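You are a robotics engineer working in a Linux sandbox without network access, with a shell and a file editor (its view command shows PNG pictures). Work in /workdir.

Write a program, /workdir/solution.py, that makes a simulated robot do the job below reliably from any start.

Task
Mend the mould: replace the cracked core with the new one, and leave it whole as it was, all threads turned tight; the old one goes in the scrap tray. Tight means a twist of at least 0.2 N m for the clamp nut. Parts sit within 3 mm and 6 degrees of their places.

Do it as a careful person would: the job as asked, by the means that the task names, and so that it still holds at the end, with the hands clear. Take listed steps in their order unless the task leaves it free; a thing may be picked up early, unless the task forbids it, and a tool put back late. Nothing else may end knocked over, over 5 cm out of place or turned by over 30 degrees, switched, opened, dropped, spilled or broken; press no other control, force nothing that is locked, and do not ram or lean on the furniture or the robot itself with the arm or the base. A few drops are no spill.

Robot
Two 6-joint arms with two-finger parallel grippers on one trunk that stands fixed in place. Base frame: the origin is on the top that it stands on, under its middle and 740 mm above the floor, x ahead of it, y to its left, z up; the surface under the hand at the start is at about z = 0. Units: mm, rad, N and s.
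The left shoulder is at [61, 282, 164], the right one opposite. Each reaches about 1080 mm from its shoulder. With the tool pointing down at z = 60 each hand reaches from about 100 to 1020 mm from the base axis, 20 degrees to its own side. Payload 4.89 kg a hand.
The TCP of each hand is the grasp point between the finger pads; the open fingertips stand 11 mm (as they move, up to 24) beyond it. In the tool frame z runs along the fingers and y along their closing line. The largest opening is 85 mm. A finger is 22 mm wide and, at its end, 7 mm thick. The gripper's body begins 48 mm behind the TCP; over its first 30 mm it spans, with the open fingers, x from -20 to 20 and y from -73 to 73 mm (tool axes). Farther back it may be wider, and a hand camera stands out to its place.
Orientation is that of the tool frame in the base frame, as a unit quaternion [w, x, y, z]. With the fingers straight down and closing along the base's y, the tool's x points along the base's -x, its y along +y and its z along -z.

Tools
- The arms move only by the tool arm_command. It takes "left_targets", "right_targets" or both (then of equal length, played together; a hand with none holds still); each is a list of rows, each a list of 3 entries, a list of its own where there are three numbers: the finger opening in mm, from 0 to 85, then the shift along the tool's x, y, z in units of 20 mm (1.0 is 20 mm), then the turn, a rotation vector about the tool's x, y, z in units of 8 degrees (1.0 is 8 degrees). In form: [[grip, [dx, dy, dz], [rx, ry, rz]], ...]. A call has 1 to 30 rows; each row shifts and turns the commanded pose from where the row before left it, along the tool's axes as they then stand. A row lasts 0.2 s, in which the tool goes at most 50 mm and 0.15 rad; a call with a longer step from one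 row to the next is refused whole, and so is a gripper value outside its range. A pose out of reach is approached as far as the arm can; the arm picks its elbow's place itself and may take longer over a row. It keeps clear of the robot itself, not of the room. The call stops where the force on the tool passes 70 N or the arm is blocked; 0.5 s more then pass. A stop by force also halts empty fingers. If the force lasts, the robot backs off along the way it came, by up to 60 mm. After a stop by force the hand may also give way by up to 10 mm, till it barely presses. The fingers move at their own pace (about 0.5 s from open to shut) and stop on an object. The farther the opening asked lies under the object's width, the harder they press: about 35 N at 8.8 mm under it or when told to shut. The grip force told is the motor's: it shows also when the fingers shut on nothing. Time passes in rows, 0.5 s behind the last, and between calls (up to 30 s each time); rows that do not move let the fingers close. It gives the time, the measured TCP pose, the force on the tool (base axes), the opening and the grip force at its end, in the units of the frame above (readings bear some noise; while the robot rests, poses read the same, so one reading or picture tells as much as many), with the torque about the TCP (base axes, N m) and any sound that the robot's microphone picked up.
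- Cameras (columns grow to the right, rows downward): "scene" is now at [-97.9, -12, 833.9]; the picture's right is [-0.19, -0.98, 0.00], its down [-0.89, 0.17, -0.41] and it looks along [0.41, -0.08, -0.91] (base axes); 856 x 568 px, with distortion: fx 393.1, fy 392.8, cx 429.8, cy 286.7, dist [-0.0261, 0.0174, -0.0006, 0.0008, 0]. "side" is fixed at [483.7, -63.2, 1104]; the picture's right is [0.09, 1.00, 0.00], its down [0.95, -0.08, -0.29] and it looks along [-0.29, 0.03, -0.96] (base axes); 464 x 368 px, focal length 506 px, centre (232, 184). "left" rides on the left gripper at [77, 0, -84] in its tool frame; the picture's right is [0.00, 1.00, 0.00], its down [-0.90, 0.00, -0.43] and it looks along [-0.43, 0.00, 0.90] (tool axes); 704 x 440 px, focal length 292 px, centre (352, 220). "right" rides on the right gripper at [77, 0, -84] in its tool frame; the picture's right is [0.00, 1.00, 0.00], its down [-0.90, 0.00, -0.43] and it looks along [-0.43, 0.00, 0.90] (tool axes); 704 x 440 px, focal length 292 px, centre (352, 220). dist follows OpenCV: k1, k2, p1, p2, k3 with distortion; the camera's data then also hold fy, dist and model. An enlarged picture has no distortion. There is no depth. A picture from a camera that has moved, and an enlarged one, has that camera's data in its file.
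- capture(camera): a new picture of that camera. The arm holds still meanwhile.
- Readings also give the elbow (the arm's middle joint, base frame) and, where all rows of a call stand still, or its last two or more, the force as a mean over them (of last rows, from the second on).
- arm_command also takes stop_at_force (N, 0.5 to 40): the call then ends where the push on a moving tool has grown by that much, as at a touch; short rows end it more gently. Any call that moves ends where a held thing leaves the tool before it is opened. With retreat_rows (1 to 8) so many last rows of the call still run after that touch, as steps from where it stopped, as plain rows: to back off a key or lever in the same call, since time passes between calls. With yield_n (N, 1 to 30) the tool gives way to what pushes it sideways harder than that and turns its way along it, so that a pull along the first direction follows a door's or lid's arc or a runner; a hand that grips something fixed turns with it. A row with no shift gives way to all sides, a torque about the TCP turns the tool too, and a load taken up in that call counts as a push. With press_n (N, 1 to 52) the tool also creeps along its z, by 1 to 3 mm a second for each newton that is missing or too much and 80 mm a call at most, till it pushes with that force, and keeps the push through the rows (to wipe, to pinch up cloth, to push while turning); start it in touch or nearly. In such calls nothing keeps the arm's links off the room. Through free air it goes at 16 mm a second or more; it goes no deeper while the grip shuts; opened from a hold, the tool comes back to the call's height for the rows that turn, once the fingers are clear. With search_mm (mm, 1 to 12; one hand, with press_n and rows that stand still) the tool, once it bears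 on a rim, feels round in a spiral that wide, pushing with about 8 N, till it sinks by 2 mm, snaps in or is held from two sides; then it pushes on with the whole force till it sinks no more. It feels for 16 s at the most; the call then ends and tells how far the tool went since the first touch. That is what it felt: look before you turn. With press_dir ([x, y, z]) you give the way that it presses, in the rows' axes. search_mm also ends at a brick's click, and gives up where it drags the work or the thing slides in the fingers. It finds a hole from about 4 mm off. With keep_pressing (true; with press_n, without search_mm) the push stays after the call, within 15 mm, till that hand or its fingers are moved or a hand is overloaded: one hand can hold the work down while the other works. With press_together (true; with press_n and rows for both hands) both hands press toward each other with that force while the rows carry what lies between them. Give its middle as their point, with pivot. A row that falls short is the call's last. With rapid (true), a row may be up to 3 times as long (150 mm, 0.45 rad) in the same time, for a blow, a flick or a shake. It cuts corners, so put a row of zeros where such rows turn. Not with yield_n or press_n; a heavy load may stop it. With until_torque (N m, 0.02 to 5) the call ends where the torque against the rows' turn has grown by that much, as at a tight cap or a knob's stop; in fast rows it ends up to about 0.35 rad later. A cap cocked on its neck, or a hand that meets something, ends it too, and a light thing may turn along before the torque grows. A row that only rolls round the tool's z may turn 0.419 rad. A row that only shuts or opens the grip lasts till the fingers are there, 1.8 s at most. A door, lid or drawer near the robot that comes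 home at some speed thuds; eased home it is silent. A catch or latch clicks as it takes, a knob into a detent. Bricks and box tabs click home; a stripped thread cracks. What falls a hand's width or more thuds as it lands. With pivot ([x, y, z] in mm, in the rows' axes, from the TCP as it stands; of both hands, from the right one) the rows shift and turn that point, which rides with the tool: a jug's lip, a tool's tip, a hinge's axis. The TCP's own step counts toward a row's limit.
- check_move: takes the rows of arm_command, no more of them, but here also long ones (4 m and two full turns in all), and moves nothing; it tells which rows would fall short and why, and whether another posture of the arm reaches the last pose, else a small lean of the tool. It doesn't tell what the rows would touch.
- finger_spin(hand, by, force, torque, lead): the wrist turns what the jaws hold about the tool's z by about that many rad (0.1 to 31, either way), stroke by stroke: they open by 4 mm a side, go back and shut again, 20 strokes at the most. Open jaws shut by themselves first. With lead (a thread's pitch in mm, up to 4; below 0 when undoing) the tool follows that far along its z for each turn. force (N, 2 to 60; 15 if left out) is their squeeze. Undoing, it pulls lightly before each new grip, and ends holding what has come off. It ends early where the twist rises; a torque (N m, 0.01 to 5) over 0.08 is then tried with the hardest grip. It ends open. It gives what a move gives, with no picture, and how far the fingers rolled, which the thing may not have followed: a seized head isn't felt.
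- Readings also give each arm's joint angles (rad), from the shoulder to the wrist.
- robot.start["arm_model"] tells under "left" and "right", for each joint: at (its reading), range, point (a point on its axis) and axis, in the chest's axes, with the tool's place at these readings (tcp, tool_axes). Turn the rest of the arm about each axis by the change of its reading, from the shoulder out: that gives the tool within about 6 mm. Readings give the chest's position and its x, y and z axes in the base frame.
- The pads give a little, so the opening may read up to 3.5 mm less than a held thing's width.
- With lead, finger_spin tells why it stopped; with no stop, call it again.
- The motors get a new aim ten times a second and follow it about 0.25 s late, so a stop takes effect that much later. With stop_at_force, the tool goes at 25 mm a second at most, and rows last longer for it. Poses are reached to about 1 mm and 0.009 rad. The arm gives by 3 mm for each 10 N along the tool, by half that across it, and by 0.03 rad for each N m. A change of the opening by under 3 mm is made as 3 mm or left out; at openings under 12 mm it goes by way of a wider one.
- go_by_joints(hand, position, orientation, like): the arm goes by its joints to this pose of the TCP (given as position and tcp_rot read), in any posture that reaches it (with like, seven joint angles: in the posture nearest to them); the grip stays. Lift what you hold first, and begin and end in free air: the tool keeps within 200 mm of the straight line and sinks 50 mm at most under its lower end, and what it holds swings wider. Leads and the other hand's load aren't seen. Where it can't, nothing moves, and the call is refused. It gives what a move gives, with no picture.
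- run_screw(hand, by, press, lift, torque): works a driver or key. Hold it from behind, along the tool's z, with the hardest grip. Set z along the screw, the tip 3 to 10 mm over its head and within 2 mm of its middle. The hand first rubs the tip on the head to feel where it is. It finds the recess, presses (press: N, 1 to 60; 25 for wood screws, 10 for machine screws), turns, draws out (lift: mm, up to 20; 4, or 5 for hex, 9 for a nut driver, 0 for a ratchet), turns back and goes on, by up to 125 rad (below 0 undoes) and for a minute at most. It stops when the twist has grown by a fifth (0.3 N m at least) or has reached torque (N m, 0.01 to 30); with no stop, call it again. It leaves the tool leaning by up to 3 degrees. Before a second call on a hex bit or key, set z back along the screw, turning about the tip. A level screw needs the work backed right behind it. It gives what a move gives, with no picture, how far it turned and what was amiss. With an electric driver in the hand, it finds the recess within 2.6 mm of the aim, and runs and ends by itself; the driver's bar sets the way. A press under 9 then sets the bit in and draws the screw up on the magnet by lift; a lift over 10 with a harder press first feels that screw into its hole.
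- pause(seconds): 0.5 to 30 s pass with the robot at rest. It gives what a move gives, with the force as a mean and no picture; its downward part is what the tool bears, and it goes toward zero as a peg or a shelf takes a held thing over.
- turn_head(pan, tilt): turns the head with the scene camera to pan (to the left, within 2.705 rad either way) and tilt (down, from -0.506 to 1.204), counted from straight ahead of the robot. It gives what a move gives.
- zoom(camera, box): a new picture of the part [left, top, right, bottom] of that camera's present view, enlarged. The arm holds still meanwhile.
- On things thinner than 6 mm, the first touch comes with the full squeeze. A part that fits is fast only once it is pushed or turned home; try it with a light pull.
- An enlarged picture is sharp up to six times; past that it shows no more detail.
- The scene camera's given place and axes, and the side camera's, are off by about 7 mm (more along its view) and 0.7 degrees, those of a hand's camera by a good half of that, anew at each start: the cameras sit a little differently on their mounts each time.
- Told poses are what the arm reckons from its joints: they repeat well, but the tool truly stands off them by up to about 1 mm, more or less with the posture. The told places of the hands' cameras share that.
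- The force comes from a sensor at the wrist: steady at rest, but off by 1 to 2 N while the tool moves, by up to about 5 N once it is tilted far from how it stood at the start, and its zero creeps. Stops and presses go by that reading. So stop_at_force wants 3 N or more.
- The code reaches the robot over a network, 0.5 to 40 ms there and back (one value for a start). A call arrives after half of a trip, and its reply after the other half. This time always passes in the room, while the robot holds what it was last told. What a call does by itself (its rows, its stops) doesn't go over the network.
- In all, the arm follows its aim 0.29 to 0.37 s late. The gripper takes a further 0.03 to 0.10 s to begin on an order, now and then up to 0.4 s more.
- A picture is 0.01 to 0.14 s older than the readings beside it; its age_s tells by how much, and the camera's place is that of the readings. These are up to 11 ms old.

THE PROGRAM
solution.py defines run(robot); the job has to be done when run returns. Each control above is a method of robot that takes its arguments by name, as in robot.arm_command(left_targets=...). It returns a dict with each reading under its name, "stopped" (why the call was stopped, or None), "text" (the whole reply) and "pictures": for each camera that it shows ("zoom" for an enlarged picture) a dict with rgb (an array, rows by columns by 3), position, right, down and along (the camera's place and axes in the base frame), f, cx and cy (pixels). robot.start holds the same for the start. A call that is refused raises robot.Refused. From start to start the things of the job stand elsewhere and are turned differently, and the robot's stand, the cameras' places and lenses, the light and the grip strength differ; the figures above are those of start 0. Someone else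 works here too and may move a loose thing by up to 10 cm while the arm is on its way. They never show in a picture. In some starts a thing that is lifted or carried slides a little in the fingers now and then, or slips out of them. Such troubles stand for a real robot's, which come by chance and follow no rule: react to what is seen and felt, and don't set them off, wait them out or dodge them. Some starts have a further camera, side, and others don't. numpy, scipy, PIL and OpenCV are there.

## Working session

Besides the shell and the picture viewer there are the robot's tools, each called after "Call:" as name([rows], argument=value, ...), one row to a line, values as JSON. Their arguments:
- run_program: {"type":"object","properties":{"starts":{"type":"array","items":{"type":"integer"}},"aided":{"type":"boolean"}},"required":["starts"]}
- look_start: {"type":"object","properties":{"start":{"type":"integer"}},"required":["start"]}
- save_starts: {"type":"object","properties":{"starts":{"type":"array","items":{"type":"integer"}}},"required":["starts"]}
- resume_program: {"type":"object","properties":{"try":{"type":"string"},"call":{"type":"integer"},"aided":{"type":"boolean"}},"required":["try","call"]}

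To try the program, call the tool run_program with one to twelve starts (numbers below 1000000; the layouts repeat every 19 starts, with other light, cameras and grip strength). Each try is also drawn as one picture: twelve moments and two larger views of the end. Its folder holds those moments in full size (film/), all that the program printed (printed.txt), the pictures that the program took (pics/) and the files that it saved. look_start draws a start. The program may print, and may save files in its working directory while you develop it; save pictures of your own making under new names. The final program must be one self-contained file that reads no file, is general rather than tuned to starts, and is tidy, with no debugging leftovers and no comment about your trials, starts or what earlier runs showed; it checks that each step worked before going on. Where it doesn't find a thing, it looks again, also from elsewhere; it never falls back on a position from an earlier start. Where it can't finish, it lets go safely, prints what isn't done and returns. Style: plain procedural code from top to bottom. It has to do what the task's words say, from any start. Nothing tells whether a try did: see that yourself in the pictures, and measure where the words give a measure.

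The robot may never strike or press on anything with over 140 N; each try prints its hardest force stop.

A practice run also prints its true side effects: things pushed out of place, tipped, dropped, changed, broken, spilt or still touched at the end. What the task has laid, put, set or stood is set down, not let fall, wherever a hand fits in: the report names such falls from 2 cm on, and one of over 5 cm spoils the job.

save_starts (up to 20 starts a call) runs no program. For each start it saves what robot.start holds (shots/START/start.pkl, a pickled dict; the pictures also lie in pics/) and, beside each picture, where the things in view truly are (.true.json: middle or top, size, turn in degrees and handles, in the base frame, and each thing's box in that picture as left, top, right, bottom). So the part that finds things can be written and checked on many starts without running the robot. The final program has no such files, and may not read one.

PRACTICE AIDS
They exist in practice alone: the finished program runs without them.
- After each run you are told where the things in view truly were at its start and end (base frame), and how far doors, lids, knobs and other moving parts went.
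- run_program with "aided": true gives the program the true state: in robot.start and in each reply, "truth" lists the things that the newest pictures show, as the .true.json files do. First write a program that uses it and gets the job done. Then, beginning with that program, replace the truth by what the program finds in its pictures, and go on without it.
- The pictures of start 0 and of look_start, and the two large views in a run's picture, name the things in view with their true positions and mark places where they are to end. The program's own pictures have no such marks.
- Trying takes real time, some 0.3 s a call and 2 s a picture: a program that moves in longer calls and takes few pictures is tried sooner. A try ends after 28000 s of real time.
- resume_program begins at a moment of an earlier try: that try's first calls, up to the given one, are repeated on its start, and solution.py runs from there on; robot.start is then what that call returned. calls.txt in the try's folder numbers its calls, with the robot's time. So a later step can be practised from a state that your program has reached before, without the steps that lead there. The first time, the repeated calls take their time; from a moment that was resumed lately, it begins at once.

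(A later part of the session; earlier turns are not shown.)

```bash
        raise Failed("the new core does not sit in its pocket")
    return True


def fit_plate():
    state["load"]["lead"] = 62.0
    yaw = world["mould"][2] + state["load"]["turn"]
    if not lower_onto(on_mould(0), PLATE_SEAT, yaws_at(on_mould(0), 360.0, yaw)[0], 9.0, 14.0):
        return False
    let_go(70.0)
    world["closed"] = True
    view = view_of_mould(on_mould(0))
    if not (sits_at(view, on_mould(0), SPRUE_TOP, 2.1)
            and all(sits_at(view, on_mould(side * STUD_OFFSET), NUT_SEAT, 7.3) for side in (-1, 1))):
        raise Failed("the cavity plate does not sit on the mould")
    return True


def fit_nut(name, side):
    xy, nut = on_mould(side * STUD_OFFSET), KINDS["nut"]
    first, last = heading(xy) + ROLL_RANGE, heading(xy) - ROLL_RANGE
    seated = NUT_SEAT + nut["hang"]
    state["load"]["lead"] = 22.0
    if not lower_onto(xy, NUT_SEAT + 7.5, first, 4.8, 4.0):
        return False
    state["load"] = None
    move(xy=xy, z=aim()[2] - 2.0, yaw=last, turn=16.0, until_torque=0.15)
    for _ in range(12):
        set_grip(38)
        move(xy=xy, z=seated + 2.0, yaw=first, turn=23.0)
        set_grip(0)
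        if not grips(nut):
            raise Failed("the fingers do not find the " + name)
        if "torque" in move(z=seated + 0.4, yaw=last, turn=23.0, until_torque=0.15) and tighten(xy, seated):
            break
    else:
        raise Failed("the %s does not turn tight" % name)
    set_grip(nut["opening"])
    move(z=160.0, step=15.0, rest=2)
    if not sits_at(look(), xy, NUT_TOP, 4.3):
        raise Failed("the %s is not down on its bush" % name)
    return True


def tighten(xy, z):
    """Turn the nut slowly with a fresh grip; returns whether it stood the full twist."""
    set_grip(38)
    move(xy=xy, z=z + 0.3, yaw=heading(xy) + 40, turn=23.0)
    line_up(xy)
    set_grip(0)
    return "torque" in move(yaw=aim()[3] - 60, turn=2.2, until_torque=TWIST)


def mend_mould(done):
    nuts = (("first nut", -1), ("second nut", 1))
    find_everything()
    for name, side in nuts:
        remove_nut(name, side)
    remove_plate()
    pocket = cracked_pocket()
    scrap_core(pocket)
    done.append("cracked core in the scrap tray")
    bring("new core", lambda: fit_core(pocket))
    done.append("new core in its pocket")
    bring("cavity plate", fit_plate)
    done.append("cavity plate back on")
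    for name, side in nuts:
        bring(name, lambda: fit_nut(name, side))
        done.append(name + " tight")


def withdraw():
    """Put down whatever is still held and lift the open hand clear."""
    try:
        if state["load"]:
            set_aside()
    except (Failed, Dropped):
        state["load"] = None
        if reading("opening") > 10:
            feel_to(20.0, 4.0, 5.0)
    state["load"] = None
    set_grip(min(85.0, max(44.0, float(reading("opening")) + 18)))
    move(z=max(aim()[2], 240.0))


def run(robot):
    state.update(robot=robot, reply=robot.start, aim={}, rot={}, grip={"left": 85, "right": 85}, load=None,
                 mount=np.zeros(6), tint=(0.0, 0.0, 140.0))
    world.update(mould=None, leaflet=None, closed=True, things={}, views=[])
    resync("left")
    resync("right")
    steps = ["cracked core in the scrap tray", "new core in its pocket", "cavity plate back on",
             "first nut tight", "second nut tight"]
    done = []
    try:
        mend_mould(done)
        print("Done: the mould is whole with the new core, and the cracked one is in the scrap tray.")
    except (Failed, robot.Refused) as reason:
        print("Stopped: %s. Not done: %s." % (reason, "; ".join(step for step in steps if step not in done)))
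    withdraw()
E
cat > hooks.py <<'E'


# ---- development hooks
import json,time,traceback,functools
np.set_printoptions(precision=1, suppress=True, linewidth=200)
_logf=open('log.txt','w')
def _log(*a):
    print(f"[{state['reply']['t']:.1f} c{state.get('calls',0)}]"+'  '*state.get('depth',0),*a,file=_logf);_logf.flush()
class _Robot:
    def __init__(s,r):s.r=r;s.start=r.start;s.Refused=r.Refused
    def __getattr__(s,n):
        f=getattr(s.r,n)
        def g(**k):
            state['calls']=state.get('calls',0)+1
            r=f(**k)
            if n=='capture':
                p=r['pictures'][k['camera']];state['n']=state.get('n',0)+1
                tag=traceback.extract_stack()[-3].name if len(traceback.extract_stack())>3 else ''
                nm=f"d{state['n']:03d}_{tag}"
                cv2.imwrite(nm+'.png',np.asarray(p['rgb'])[...,::-1])
                d={a:(v.tolist() if hasattr(v,'tolist') else v) for a,v in p.items() if a!='rgb'}
                d.update(truth=r.get('truth',[]),pose=measured()[0].tolist(),opening=state['reply']['right_opening'],mount=list(map(float,state['mount'])),
                    world=json.loads(json.dumps({a:v for a,v in world.items() if a!='views'},default=lambda o:o.tolist())))
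                json.dump(d,open(nm+'.json','w'))
                state['truth']=[t for t in r.get('truth',[]) if 'centre' in t]
                _log('PIC',nm,' '.join(f"{t['name'][:7]}{[int(c) for c in t['centre']]}"+(f"T{t['tilt']}" if t['tilt']>2 else '') for t in state['truth'] if t['name'] in('clamp nut','new core','cracked core','cavity plate','scrap tray')))
            elif n=='arm_command':
                h='left' if 'left_targets' in k else 'right';o={a:v for a,v in k.items() if 'targets' not in a}
                old=state['reply'];state['reply']=r
                if o or r['stopped']:
                    _log('cmd',o,'m',measured(h)[0],'F',r[h+'_wrist_force'],'Tz',r[h+'_torque'][2],'o',r[h+'_opening'],(r['stopped'] or '')[:200 if 'search_mm' in o else 75])
                    if 'search_mm' in o:_log(r['text'][:500].replace('\n',' '))
                if r['stopped'] and 'left the tool' in r['stopped']:print('SLIP',state['load'] and state['load']['name'],r['t'],measured()[0])
            elif n=='check_move' and 'short' in r['text']:_log('chk',r['text'][:130])
            return r
        return g
def _wrap(name,show=lambda r:r):
    f=globals()[name]
    def g(*a,**k):
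        args=[x for x in a if isinstance(x,(str,int,float,np.ndarray))]
        _log('>',name,*args);state['depth']=state.get('depth',0)+1
        try:r=f(*a,**k)
        except BaseException as e:
            state['depth']-=1;_log('!',name,type(e).__name__,e);raise
        state['depth']-=1
        if r is not None:_log('<',name,show(r))
        return r
    globals()[name]=g
for _n in 'search pick_up set_aside recover bring lower_onto remove_nut remove_plate cracked_pocket put_in_tray scrap_core fit_core fit_plate fit_nut tighten approach withdraw'.split():
    if _n in globals():_wrap(_n)
_wrap('calibrate',lambda r:(round(r,2),state['mount'][:3],np.degrees(state['mount'][3:]),world['mould']))
_wrap('find_leaflet');_wrap('take_hold',lambda r:(r,state['load'] and state['load']['foot'],state['reply']['right_opening'],state['reply']['right_grip_force']))
_spot=spot
def spot(name,views):
    r=_spot(name,views);_log('spot',name,r,world['things'].get(name) if r else '');return r
_sits=sits_at
def sits_at(view,xy,z,bore):
    h=centre_of_hole(view,xy,bore,z,5.0);r=_sits(view,xy,z,bore);_log('sits',z,None if h is None else (h-xy).round(2).tolist(),r);return r
_run=run
def run(robot):
    _run(_Robot(robot))
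E
cat > build.sh <<'E'
cd /workdir/dev
if [ "$1" = final ]; then cat p1.py p2.py p3.py > ../solution.py; else cat p1.py p2.py p3.py hooks.py $2 > ../solution.py; fi
python3 -m py_compile ../solution.py && wc -l ../solution.py
E
sh build.sh
cat > t1.py <<'E'
import sys,time;sys.path.insert(0,'/workdir/dev')
from ds import *
exec(open('/workdir/dev/p1.py').read()+open('/workdir/dev/p2.py').read()+open('/workdir/dev/p3.py').read())
np.set_printoptions(precision=1,suppress=True,linewidth=200)
def dv(f):
    d=loadd(f);v=develop(d,d['pose'],d['opening']);v['d']=d;return v
def setup(r,verbose=True):
    state.update(mount=np.zeros(6),tint=(0,0,140),load=None);world.clear();world.update(things={},closed=True,leaflet=None)
    S=[dv(f) for f in sorted(glob.glob(r+'/d*survey.png'))]
    world['mould']=find_mould(S)
    C=[dv(f) for f in sorted(glob.glob(r+'/d*calib.png'))]
    e=calibrate(C)
    T={t['name']:t for v in S for t in v['d']['truth'] if 'centre' in t}
    for v in S:place_camera(v)
    t=T['leaflet'];a=t['yaw']+90;world['leaflet']=np.array([*(np.array(t['centre'][:2])-96*unit(a)),a])
    return S,C,T
if __name__=='__main__':
  for r in RUNS:
    S,C,T=setup(r)
    l=find_leaflet([v for v in S if v['axes'][0,2]>0.3])
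    print(r[-11:],'leaflet',None if l is None else l-world['leaflet'],end=' ')
    for n in('scrap tray','new core'):
        o=[]
        for v in S+C:
            world['things'].pop(n,None)
            o.append(str((world['things'][n]['xy']-T[n]['centre'][:2]).round().astype(int)) if spot(n,[v]) else '-')
        print(n,' '.join(o[:8]),end=' | ')
    o=[]
    for f in sorted(glob.glob(r+'/d*hover_newcore.png')+glob.glob(r+'/d*placed_newcore.png')):
        v=dv(f);t=truth(v['d'],'new core');world['things'].pop('new core',None)
        o.append(str((world['things']['new core']['xy']-t[0]['centre'][:2])) if spot('new core',[v]) and t else '-')
    print('\n     hover',' '.join(o))
E
python3 t1.py
```

```text
1203 ../solution.py
/015_start1 leaflet [ 1.  -1.8  0. ] scrap tray [-2  0] [-4 -2] [-3  7] [-2 13] [1 5] [4 5] - - | new core [0 2] [-1  1] [0 1] [0 2] [0 0] [0 0] [0 0] [75 80] | 
     hover [-0.1  0.7]
016_start11 leaflet [-14.3  -8.8  10.2] scrap tray [-6  0] [-3  9] [2 5] [ 0 -1] [2 5] - [-11   1] - | new core [-3  1] [-2  1] [0 0] [-1  1] [-1  1] [-1  0] [-2  1] [-1  1] | 
     hover [-0.9  0.6] [-0.7  0. ] [-0.2  0. ] [-0.8  0.2] [-0.7  0.2] [-0.6  0.2] [-0.7  0. ] [-0.6  0.4]
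016_start16 leaflet [ 1.3 -5.1 -0.4] scrap tray [-4 -1] [-6  5] [-2  7] [1 0] - - - - | new core [ 2 -1] [-1 -1] [-98  64] [1 0] [ 0 -1] [ 0 -1] [-104 -134] [0 0] | 
     hover 
/016_start8 leaflet [ 0.4 -3.1  0.1] scrap tray [-3 -3] [-4  2] [4 6] [ 2 -2] [4 7] - [-1  1] [7 6] | new core [-1 -1] [ 1 -1] [ 2 -1] [ 1 -1] [220  27] [ 2 -1] [144  27] [216 223] | 
     hover [ 0.2 -0.1] [-0.2 -0.2] [-0.2 -0.3] [0.1 0. ] [0.1 0.1] [-0.5 -0.5] [-0.4 -0.2] [-0.3 -0.1]
017_start10 leaflet [ 4.3 -8.7  0.6] scrap tray [-3 -4] [-7  4] [1 6] [ 1 -1] - - [-5  8] - | new core [3 0] [-1  0] [1 2] [4 2] [-1  1] [86 55] [-1  0] [-1  1] | 
     hover [0.3 0.1] [-0.3  0.1] [-0.4 -0.1] [ 0.2 -0.8] [ 0.1 -0.4] [ 0.  -0.3] [ 0.2 -0.4] [0.4 0.1]
017_start12 leaflet [ 1.6 -4.1  1.1] scrap tray [-1 -2] [1 7] [5 1] [3 0] [-28 -19] - - - | new core [ 0 -1] [1 0] [ 1 -1] [ 0 -1] [ 1 -1] [78 71] [1 0] [ 78 269] | 
     hover [ 0.2 -0.3] [-0.4 -0.9] [-0.5 -1.1] [-0.2  0.1] [-0.5  0. ] [-0.1 -0.4] [ 0.  -0.2] [-0.1 -0.8]
017_start13 leaflet [ 6.4  2.4 -0.3] scrap tray [-1  3] [0 6] [0 5] [ 4 -1] - - [-1  2] - | new core [2 1] [1 2] [2 2] [3 1] [1 2] [26 92] [1 2] [ 27 291] | 
     hover [1.4 1. ] [1.4 0.6] [1.4 0.7] [1.6 1.6] [1.6 1.4] [1.5 1.1] [1.6 1.1] [1.6 1.1]
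017_start15 leaflet [ 2.1 -4.9  0.3] scrap tray [-1 -2] [0 4] [2 4] [ 2 -1] - - [-2 12] - | new core [1 0] [0 0] [0 0] [ 95 227] [91 40] [88 38] [0 0] [0 0] | 
     hover [0.3 0.2] [ 0.6 -0.9] [ 0.5 -0.7] [ 0.1 -0.2] [ 0.3 -0.4] [ 0.6 -0.1]
017_start17 leaflet [-4.  -4.6 -0.1] scrap tray - - [7 5] [16  4] [11  3] - - - | new core [-2  1] [-4  0] [ 46 114] [ 46 -87] [113 -84] [-1  0] [-2  0] [-2  1] | 
     hover 
/017_start2 leaflet [-0.4 -0.8 -0.5] scrap tray [-3 -1] [1 4] [5 4] [6 1] [-1  5] - [-1  7] - | new core [-1  1] [-1  1] [0 0] [0 0] [0 1] [-40  25] [-113   28] [0 1] | 
     hover [-0.2  0.5] [-0.5  0.1] [-0.4  0. ] [ 0.1 -0.1] [0.2 0.1] [-0.7 -0.1] [-0.8 -0.1] [-0.7  0.4]
/017_start3 leaflet [-0.   6.  -0.2] scrap tray [-2 -2] [4 4] [ 4 -2] [ 5 -2] - - - - | new core [-2  1] [1 1] [ 2 -1] [ 0 -1] [1 0] [1 0] [-141    8] [-70 204] | 
     hover [ 0.1 -0.5] - - [ 0.1 -0.4] [-0.3 -0.3] [-0.2 -0.1] [ 0.  -0.2] [-0.3 -0.1] [-0.7 -0.2]
/017_start4 leaflet [-0.5  0.   0.2] scrap tray [-4  0] [-2  7] [3 6] [-1 -1] - - [0 9] - | new core [-2  0] [0 0] [-1 -1] [182 118] [ 0 -1] [ 0 -1] [111 -69] [ 0 -1] | 
     hover [-0.3  0.8] [0.2 0.6] [0.1 0.8] [-0.1  0.7] [0.  0.5] [-0.2  0.6] [0.2 0.3] [0.1 0.6] [-0.2  0.4]
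/017_start5 leaflet [ 0.9 -4.4 -0.3] scrap tray [-2 -3] [-4  6] [-1  2] [ 0 -1] - - [-3  9] - | new core [1 0] [0 0] [-2  0] [127 314] [-2  0] [120 124] [-1  0] [121 321] | 
     hover 
/017_start6 leaflet [ 0.6 -4.8 -0.1] scrap tray [-1 -1] [-5  3] [-1  6] [2 1] [-5 -7] - - - | new core [0 0] [-2  0] [-1  0] [0 0] [-1  0] [ 8 71] [-2  1] [ 10 270] | 
     hover [-54.6  70.5] [0.4 0.1] [0.1 0.1] [0.3 0.1] [0.2 0.2] [ 0.1 -0.2] [ 0.2 -0.1] [ 0.1 -0.3]
/017_start7 leaflet [ 2.5 -2.5 -0.4] scrap tray [-2 -2] [-6 -1] - [1 1] - - [-5  2] - | new core [2 0] [-2  1] [-1  3] [2 3] [-2  1] [17 56] [-2  1] [ 18 255] | 
     hover [-0.1  1.2] [-0.6  0.8] [-0.5  0.8] [0.2 0.2] [0.1 0.1] [-0.7  0.5] [-0.6  0.3] [-0.7  0.2]
/017_start9 leaflet [-0.4 -4.9  0.1] scrap tray [-5 -1] [-3  0] [0 5] [ 1 -2] [-3 -1] - [-1 -1] - | new core [-1  0] [-3  0] [-2  2] [0 1] [-1  1] [-37 188] [-2  0] [ 33 386] | 
     hover [0.1 0.2] [-0.6 -0.2] [-0.6 -0.2] [-0.8 -0.1] [-0.8  0.3] [-0.8  0.1] [-0.9 -0.1] [-1.1  0.5]
```

```bash
cd /workdir/dev; wc -l *.py; cat build.sh; cat p1.py
```

```text
  172 a1.py
  144 a2.py
   11 ds.py
   23 e1.py
   32 e2.py
   27 e3.py
   63 e4.py
   10 e5.py
   29 e6.py
   20 e7.py
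   31 e8.py
   61 hooks.py
   74 lib0.py
    9 mont.py
  377 p1.py
  308 p2.py
  457 p3.py
   32 t1.py
   20 tools.py
 1900 total
cd /workdir/dev
if [ "$1" = final ]; then cat p1.py p2.py p3.py > ../solution.py; else cat p1.py p2.py p3.py hooks.py $2 > ../solution.py; fi
python3 -m py_compile ../solution.py && wc -l ../solution.py
"""Replace the cracked core of a clamped mould with the new one, using the right hand and its camera."""
import re

import cv2
import numpy as np
from scipy.optimize import least_squares
from scipy.spatial.transform import Rotation

HAND = "right"
ARM_BASE = {"right": np.array([60.0, -420.0]), "left": np.array([60.0, 420.0])}
WRIST_OFFSET = 127.0
WRIST_LENGTH = 242.0
ROLL_RANGE = 166.0
PARKED_HEADING = -40.0
CAMERA_PLACE = np.array([77.0, 0.0, -84.0])
PAD_DEPTH = 16.5

BENCH = (-130.0, 700.0, 620.0)
MAT_COLOUR = (-0.31, 0.16)
SURVEY_HEIGHT = 340.0
SURVEY = ((200, -200, 0), (200, 110, 0), (350, 110, 0), (350, 110, 180), (300, -180, 180), (200, -230, -90),
          (230, -60, 90), (230, 260, 0), (380, -300, 0), (260, 260, 180))

# The mould's measures, in mm from its middle and from the bench.
STUD_OFFSET = 68.0
POCKET_OFFSET = 26.0
POCKET_FLOOR = 60.0
PLATE_SEAT = 70.0
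NUT_SEAT = 106.0
NUT_TOP = 121.0
SPRUE_TOP = 116.0
PITCH = 1.25
TWIST = 0.36

# For each kind of thing: half its footprint, its height, and how it is seen and held.
# "hang" is the height of the TCP over its foot, "width" its width between the fingers.
KINDS = {
    "nut": dict(box=(14, 14), height=15.0, hang=26.4, width=27, opening=44, colour="brass", radius=14.0, bore=4.3),
    "core": dict(box=(15, 15), height=26.0, hang=36.5, width=24, opening=46, colour="steel", radius=12.0, bore=3.1),
    "scrap": dict(box=(15, 15), height=26.0, hang=36.5, width=24, opening=46, colour="rust", radius=12.0, bore=3.1),
    "plate": dict(box=(85, 28), height=46.0, hang=23.0, width=56, opening=80),
    "tray": dict(box=(65, 50), height=32.0)}
THINGS = {"first nut": "nut", "second nut": "nut", "new core": "core", "cracked core": "scrap",
          "cavity plate": "plate", "scrap tray": "tray"}

state = {}
world = {}


class Failed(Exception):
    """A step of the job could not be done."""


class Dropped(Exception):
    """What the hand carried has left the fingers."""


# ---------------------------------------------------------------- motion

def orient(yaw, tilt=0.0):
    return Rotation.from_euler("ZY", [yaw, 180.0 + tilt], degrees=True).as_matrix()


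def unit(angle):
    return np.array([np.cos(np.radians(angle)), np.sin(np.radians(angle))])


def tip_reach(opening):
    return float(np.interp(opening, [0, 10, 28, 40, 56, 70, 85], [25.1, 25.0, 23.9, 22.7, 20.1, 16.5, 11.0]))


def heading(xy, hand=HAND):
    """Direction of the arm's plane, which is also the middle of the wrist's roll range."""
    d = np.asarray(xy[:2], float) - ARM_BASE[hand]
    lean = np.degrees(np.arcsin(min(1.0, WRIST_OFFSET / np.hypot(*d))))
    return np.degrees(np.arctan2(d[1], d[0])) + (lean if hand == "left" else -lean)


def reading(name, hand=HAND):
    return np.array(state["reply"][hand + "_" + name], float)


def measured(hand=HAND):
    """The hand's pose as [x, y, z, yaw, tilt] and as a rotation matrix."""
    w, x, y, z = reading("tcp_rot", hand)
    rot = Rotation.from_quat([x, y, z, w]).as_matrix()
    joints = np.degrees(reading("joint angles", hand))
    rough = (joints[0] - joints[6]) * (1 if hand == "right" else -1)
    yaw = np.degrees(np.arctan2(-rot[0, 1], rot[1, 1]))
    yaw += 360.0 * round((rough - yaw) / 360.0)
    tilt = np.degrees(np.arctan2(rot[2, 0], -rot[2, 2]))
    return np.array([*reading("position", hand), yaw, tilt]), rot


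def resync(hand=HAND):
    state["aim"][hand], state["rot"][hand] = measured(hand)


def aim(hand=HAND):
    return state["aim"][hand].copy()


def line(start, goal, step, turn=8.0):
    """Poses from start to goal, one for each row, easing in and out."""
    need = max(np.linalg.norm(goal[:3] - start[:3]) / step, np.linalg.norm(goal[3:] - start[3:]) / turn, 1e-6)
    count = max(1, int(np.ceil(need)))
    if count < 3:
        weights = np.ones(count)
    else:
        weights = np.concatenate([[0.3, 0.7], np.ones(count - 2), [0.7, 0.3]])
    return [start + (goal - start) * part for part in np.cumsum(weights) / weights.sum()]


def rows_for(poses, hand=HAND):
    place, rot, rows = aim(hand)[:3], state["rot"][hand], []
    for pose in poses:
        after = orient(pose[3], pose[4])
        turn = Rotation.from_matrix(rot.T @ after).as_rotvec(degrees=True)
        rows.append([float(state["grip"][hand]), (rot.T @ (pose[:3] - place) / 20.0).tolist(), (turn / 8.0).tolist()])
        place, rot = pose[:3], after
    return rows


def play(poses, rest=0, hand=HAND, **options):
    """Run the hand through the poses; returns why it stopped, or an empty text."""
    poses = list(poses) + [poses[-1]] * rest
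    level = orient(*aim(hand)[3:])
    if "search_mm" in options:
        state["rot"][hand] = level
    elif Rotation.from_matrix(level.T @ state["rot"][hand]).magnitude() > 0.002:
        poses.insert(0, aim(hand))
    why = ""
    while poses and not why:
        part, poses, start = poses[:30], poses[30:], aim(hand)
        state["reply"] = state["robot"].arm_command(**{hand + "_targets": rows_for(part, hand)}, **options)
        why = state["reply"]["stopped"] or ""
        now, goal = measured(hand)[0], part[-1].copy()
        if "on the row's line" in why:
            way = goal - start
            goal = start + way * np.clip((now - start)[:3] @ way[:3] / max(way[:3] @ way[:3], 1e-9), -1, 1)
        if "press_n" in options or (why and "on the row's line" not in why):
            resync(hand)
        elif np.linalg.norm(now[:3] - goal[:3]) > 5.0 or np.abs(now[3:] - goal[3:]).max() > 5.0:
            resync(hand)
            why = why or "fell short"
        else:
            state["aim"][hand], state["rot"][hand] = goal, orient(goal[3], goal[4])
        if state["load"] and ("left the tool" in why or not grips(state["load"]["kind"])):
            raise Dropped
    return why


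def move(xy=None, z=None, yaw=None, tilt=None, step=35.0, turn=8.0, rest=0, **options):
    start, goal = aim(), aim()
    for where, value in ((slice(0, 2), xy), (2, z), (3, yaw), (4, tilt)):
        if value is not None:
            goal[where] = value
    return play(line(start, goal, step, turn), rest, **options)


def feel_to(z, force=5.0, step=3.0):
    """Go slowly up or down to z; returns whether something stopped the hand on the way."""
    return bool(move(z=z, step=step, stop_at_force=force))


def line_up(xy):
    """Trim the hand's place until its reading agrees with xy."""
    for _ in range(3):
        if np.linalg.norm(reading("position")[:2] - xy) < 0.4:
            break
        state["aim"][HAND][:3] = reading("position")
        move(xy=xy, rest=1)


def set_grip(opening):
    state["grip"][HAND] = opening
    play([aim()], rest=1)


def grips(kind):
    return abs(reading("opening") - kind["width"]) < 6.0


def reachable(poses):
    """How many of these poses the arm can run through, by its own account."""
    fine, index, last = [], [], aim()
    for number, pose in enumerate(poses):
        count = int(np.ceil(max(np.abs(pose[3:] - last[3:]).max() / 120.0, 1)))
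        fine += [last + (pose - last) * (i + 1) / count for i in range(count)]
        index += [number] * count
        last = pose
    try:
        text = state["robot"].check_move(**{HAND + "_targets": rows_for(fine)})["text"]
    except state["robot"].Refused:
        return 0
    short = re.search(r"short\D*(\d+)", text)
    return index[min(int(short.group(1)), len(index)) - 1] if short else len(poses)


def fold_left_arm():
    """Draw the left arm up over its own base, with its shoulder turned away from the bench's middle."""
    start = aim("left")
    first = heading(start, "left")
    reach = (start[:2] - ARM_BASE["left"]) @ unit(first)
    poses, last = [], start
    for ahead, z, direction in ((reach, start[2] + 70, first), (330.0, 590.0, first), (130.0, 660.0, first),
                                *((130.0, 660.0, a) for a in np.linspace(first, PARKED_HEADING, 9)[1:])):
        xy = ARM_BASE["left"] + ahead * unit(direction) + WRIST_OFFSET * unit(direction - 90.0)
        pose = np.array([*xy, z, start[3] + direction - first, 0.0])
        poses += line(last, pose, 40.0)
        last = pose
    return play(poses, hand="left")


# ---------------------------------------------------------------- clearance

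def on_mould(along, across=0.0):
    """A place on the mould, given along its length and across it."""
    x, y, yaw = world["mould"]
    return np.array([x, y]) + along * unit(yaw) + across * unit(yaw - 90.0)


def obstacles(without=()):
    """Everything known on the bench as upright boxes: x, y, yaw, half length, half width, top."""
    boxes = [(0, 0, 0, 50, 50, 60), (-20, 0, 0, 92, 32, 100), (0, 0, 0, 18, 18, 900),
             (*ARM_BASE["right"], 0, 80, 80, 240), (*ARM_BASE["left"], 37, 72, 72, 240),
             (*(ARM_BASE["left"] + 125 * unit(PARKED_HEADING - 90)), PARKED_HEADING, 66, 85, 900)]
    if world["mould"] is not None and "mould" not in without:
        x, y, yaw = world["mould"]
        boxes += [(x, y, yaw, 111, 49, 18), (*on_mould(0, -8), yaw, 60, 37, 62), (x, y, yaw, 86, 29, 71),
                  (x, y, yaw, 42, 16, 87)]
        boxes += [(*on_mould(side * STUD_OFFSET), yaw, 8, 8, 122) for side in (-1, 1)]
        if world["closed"]:
            boxes += [(x, y, yaw, 86, 29, 97), (x, y, yaw, 84, 27, 122)]
    if world["leaflet"] is not None:
        x, y, yaw = world["leaflet"]
        for back in range(0, 140, 10):
            boxes.append((*(np.array([x, y]) + (back + 200) / 2 * unit(yaw)), yaw, (200 - back) / 2, 217,
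                          min(268, 2 * back + 20)))
    for name, thing in world["things"].items():
        if name not in without:
            kind = KINDS[THINGS[name]]
            boxes.append((*thing["xy"], thing["yaw"], *kind["box"], thing["floor"] + kind["height"]))
    return np.array(boxes, float)


def clearance(points, boxes):
    """Least distance from the points to the boxes."""
    d = points[:, None, :2] - boxes[None, :, :2]
    c, s = np.cos(np.radians(boxes[:, 2])), np.sin(np.radians(boxes[:, 2]))
    u = np.maximum(np.abs(d[..., 0] * c + d[..., 1] * s) - boxes[:, 3], 0)
    v = np.maximum(np.abs(d[..., 1] * c - d[..., 0] * s) - boxes[:, 4], 0)
    w = np.maximum(points[:, None, 2] - boxes[:, 5], 0)
    return float(np.sqrt((u * u + v * v + w * w).min()))


def grid(xs, ys, z):
    return np.array([(x, y, z) for x in xs for y in ys], float)


def hand_shape(opening):
    """Points on the underside of the fingers, the gripper's body and the camera, in the tool frame."""
    tip, half = tip_reach(opening), opening / 2.0
    parts = []
    for z, thick, wide in ((tip, 7, 11), (tip - 14, 9, 11), (tip - 28, 15, 11), (tip - 42, 26, 15)):
        ys = np.linspace(half, half + thick, 2 + thick // 14)
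        parts.append(grid((-wide, 0, wide), np.concatenate([ys, -ys]), z))
    parts.append(grid((-20, 0, 20), np.linspace(-1, 1, 11) * max(66, half + 31), -46))
    parts.append(np.array([(*(45 * unit(a)), -78) for a in range(0, 360, 30)]))
    parts.append(grid((55, 77, 98), (-24, 0, 24), -68))
    return np.concatenate(parts)


def hand_points(pose, shape):
    """The shape's points and those under the wrist's links, in the base frame."""
    rot = orient(pose[3], pose[4])
    wrist = pose[:3] - WRIST_LENGTH * rot[:, 2]
    ahead = unit(heading(wrist))
    aside = np.array([ahead[1], -ahead[0]])
    links = [(*(wrist[:2] + a * ahead + b * aside), wrist[2] - 55)
             for a, b in ((55, 0), (0, -50), (-100, -60), (-45, 127), (-45, 190), (-150, 190))]
    return np.concatenate([pose[:3] + shape @ rot.T, np.array(links)])


def load_shape():
    """Points on the underside of what the hand carries, in the tool frame."""
    load = state["load"]
    if not load:
        return np.zeros((0, 3))
    length, width = load["kind"]["box"]
    under = grid(np.linspace(-length, length, 3 + length // 10), (-width, 0, width), 0.0)
    return load["foot"] + under @ orient(0.0, load["tilt"])


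def route_clearance(poses, boxes):
    shape = np.concatenate([hand_shape(max(float(reading("opening")), state["grip"][HAND])), load_shape()])
    steps = [pose for a, b in zip(poses, poses[1:]) for pose in line(a, b, 18.0, 12.0)]
    return min(clearance(hand_points(pose, shape), boxes) for pose in steps)


def plan_route(goal, then=None):
    """Poses that lead up, across and down to the goal, clear of the things on the bench and of the robot."""
    start, boxes = aim(), obstacles()
    hang = max([25.0, *load_shape()[:, 2]])
    lowest = max(start[2], goal[2])
    if np.linalg.norm(goal[:2] - start[:2]) > 30 or np.abs(goal[3:] - start[3:]).max() > 15:
        lowest = max(lowest, hang + 60)
    hubs = [(start[:2] + goal[:2]) / 2 + (shift, 0) for shift in (70, -70, 140, -140)]
    best = None
    for z in sorted({lowest, max(lowest, hang + 138), max(lowest, hang + 190), max(lowest, hang + 300)}):
        first, last = np.array([*start[:2], z, *start[3:]]), np.array([*goal[:2], z, *goal[3:]])
        ways = [[], [np.array([*last[:3], *first[3:]])], [np.array([*first[:3], *last[3:]])]]
        ways += [[np.array([*hub, z, *first[3:]]), np.array([*hub, z, *last[3:]])] for hub in hubs]
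        for way in ways:
            across = [first, *way, last]
            if any(abs(pose[3] - heading(pose)) > ROLL_RANGE + 5 for pose in across[1:]):
                continue
            room = route_clearance(across, boxes)
            if room > 1 and (best is None or room > best[0] + 1):
                trial = across + [goal] + ([] if then is None else [then])
                count = reachable(trial)
                if count == len(trial):
                    best = (room, across + [goal])
                elif count >= len(across):
                    return None
                if best and best[0] >= 10:
                    return best[1]
    return best[1] if best else None


def travel(goal, then=None):
    """Go to a pose by a clear route, provided that the pose 'then' can be reached from it."""
    route = plan_route(np.array(goal, float), then)
    if route is None:
        return False
    poses, last = [], aim()
    for pose in route:
        if np.abs(pose - last).max() > 1e-6:
            only_roll = np.abs(np.delete(pose - last, 3)).max() < 1e-6 and abs(pose[4]) < 1e-6
            poses += line(last, pose, 35.0, 20.0 if only_roll and not state["load"] else 8.0)
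            last = pose
    return not play(poses or [last], rest=2)


def raised(pose, by):
    return pose + [0, 0, by, 0, 0]


def yaws_at(xy, spacing=15.0, first=0.0):
    """Turns of the hand, evenly spaced from the first, that the wrist can take at this place."""
    yaws = first % spacing + np.arange(-360.0, 361.0, spacing)
    return [yaw for yaw in yaws if abs(yaw - heading(xy)) <= ROLL_RANGE]


def ranked(poses, shape, without=(), watch=None):
    """The poses that leave the hand room, best first; 'watch' is a point that the camera should see."""
    boxes, rated = obstacles(without), []
    for pose in poses:
        rot = orient(pose[3], pose[4])
        room = clearance(hand_points(pose, shape), boxes)
        wrist = pose[:3] - WRIST_LENGTH * rot[:, 2]
        if room < 1.5 or np.linalg.norm(wrist[:2] - ARM_BASE[HAND]) < 262:
            continue
        value = min(room, 12) - abs(pose[3] - aim()[3]) / 120 - (6 + abs(pose[4]) / 4 if pose[4] else 0)
        if watch is not None:
            eye = pose[:3] + [0, 0, 25] + rot @ CAMERA_PLACE
            value += 0.7 * min(clearance(np.linspace(watch, eye, 14), boxes), 8)
        rated.append((value, pose))
    return [pose for _, pose in sorted(rated, key=lambda entry: -entry[0])]


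def approach(poses, above):
    """Go to stand over the first of the poses that can be reached; returns that pose."""
    for pose in poses[:24]:
        if travel(raised(pose, above), then=pose):
            return pose
    return None
```

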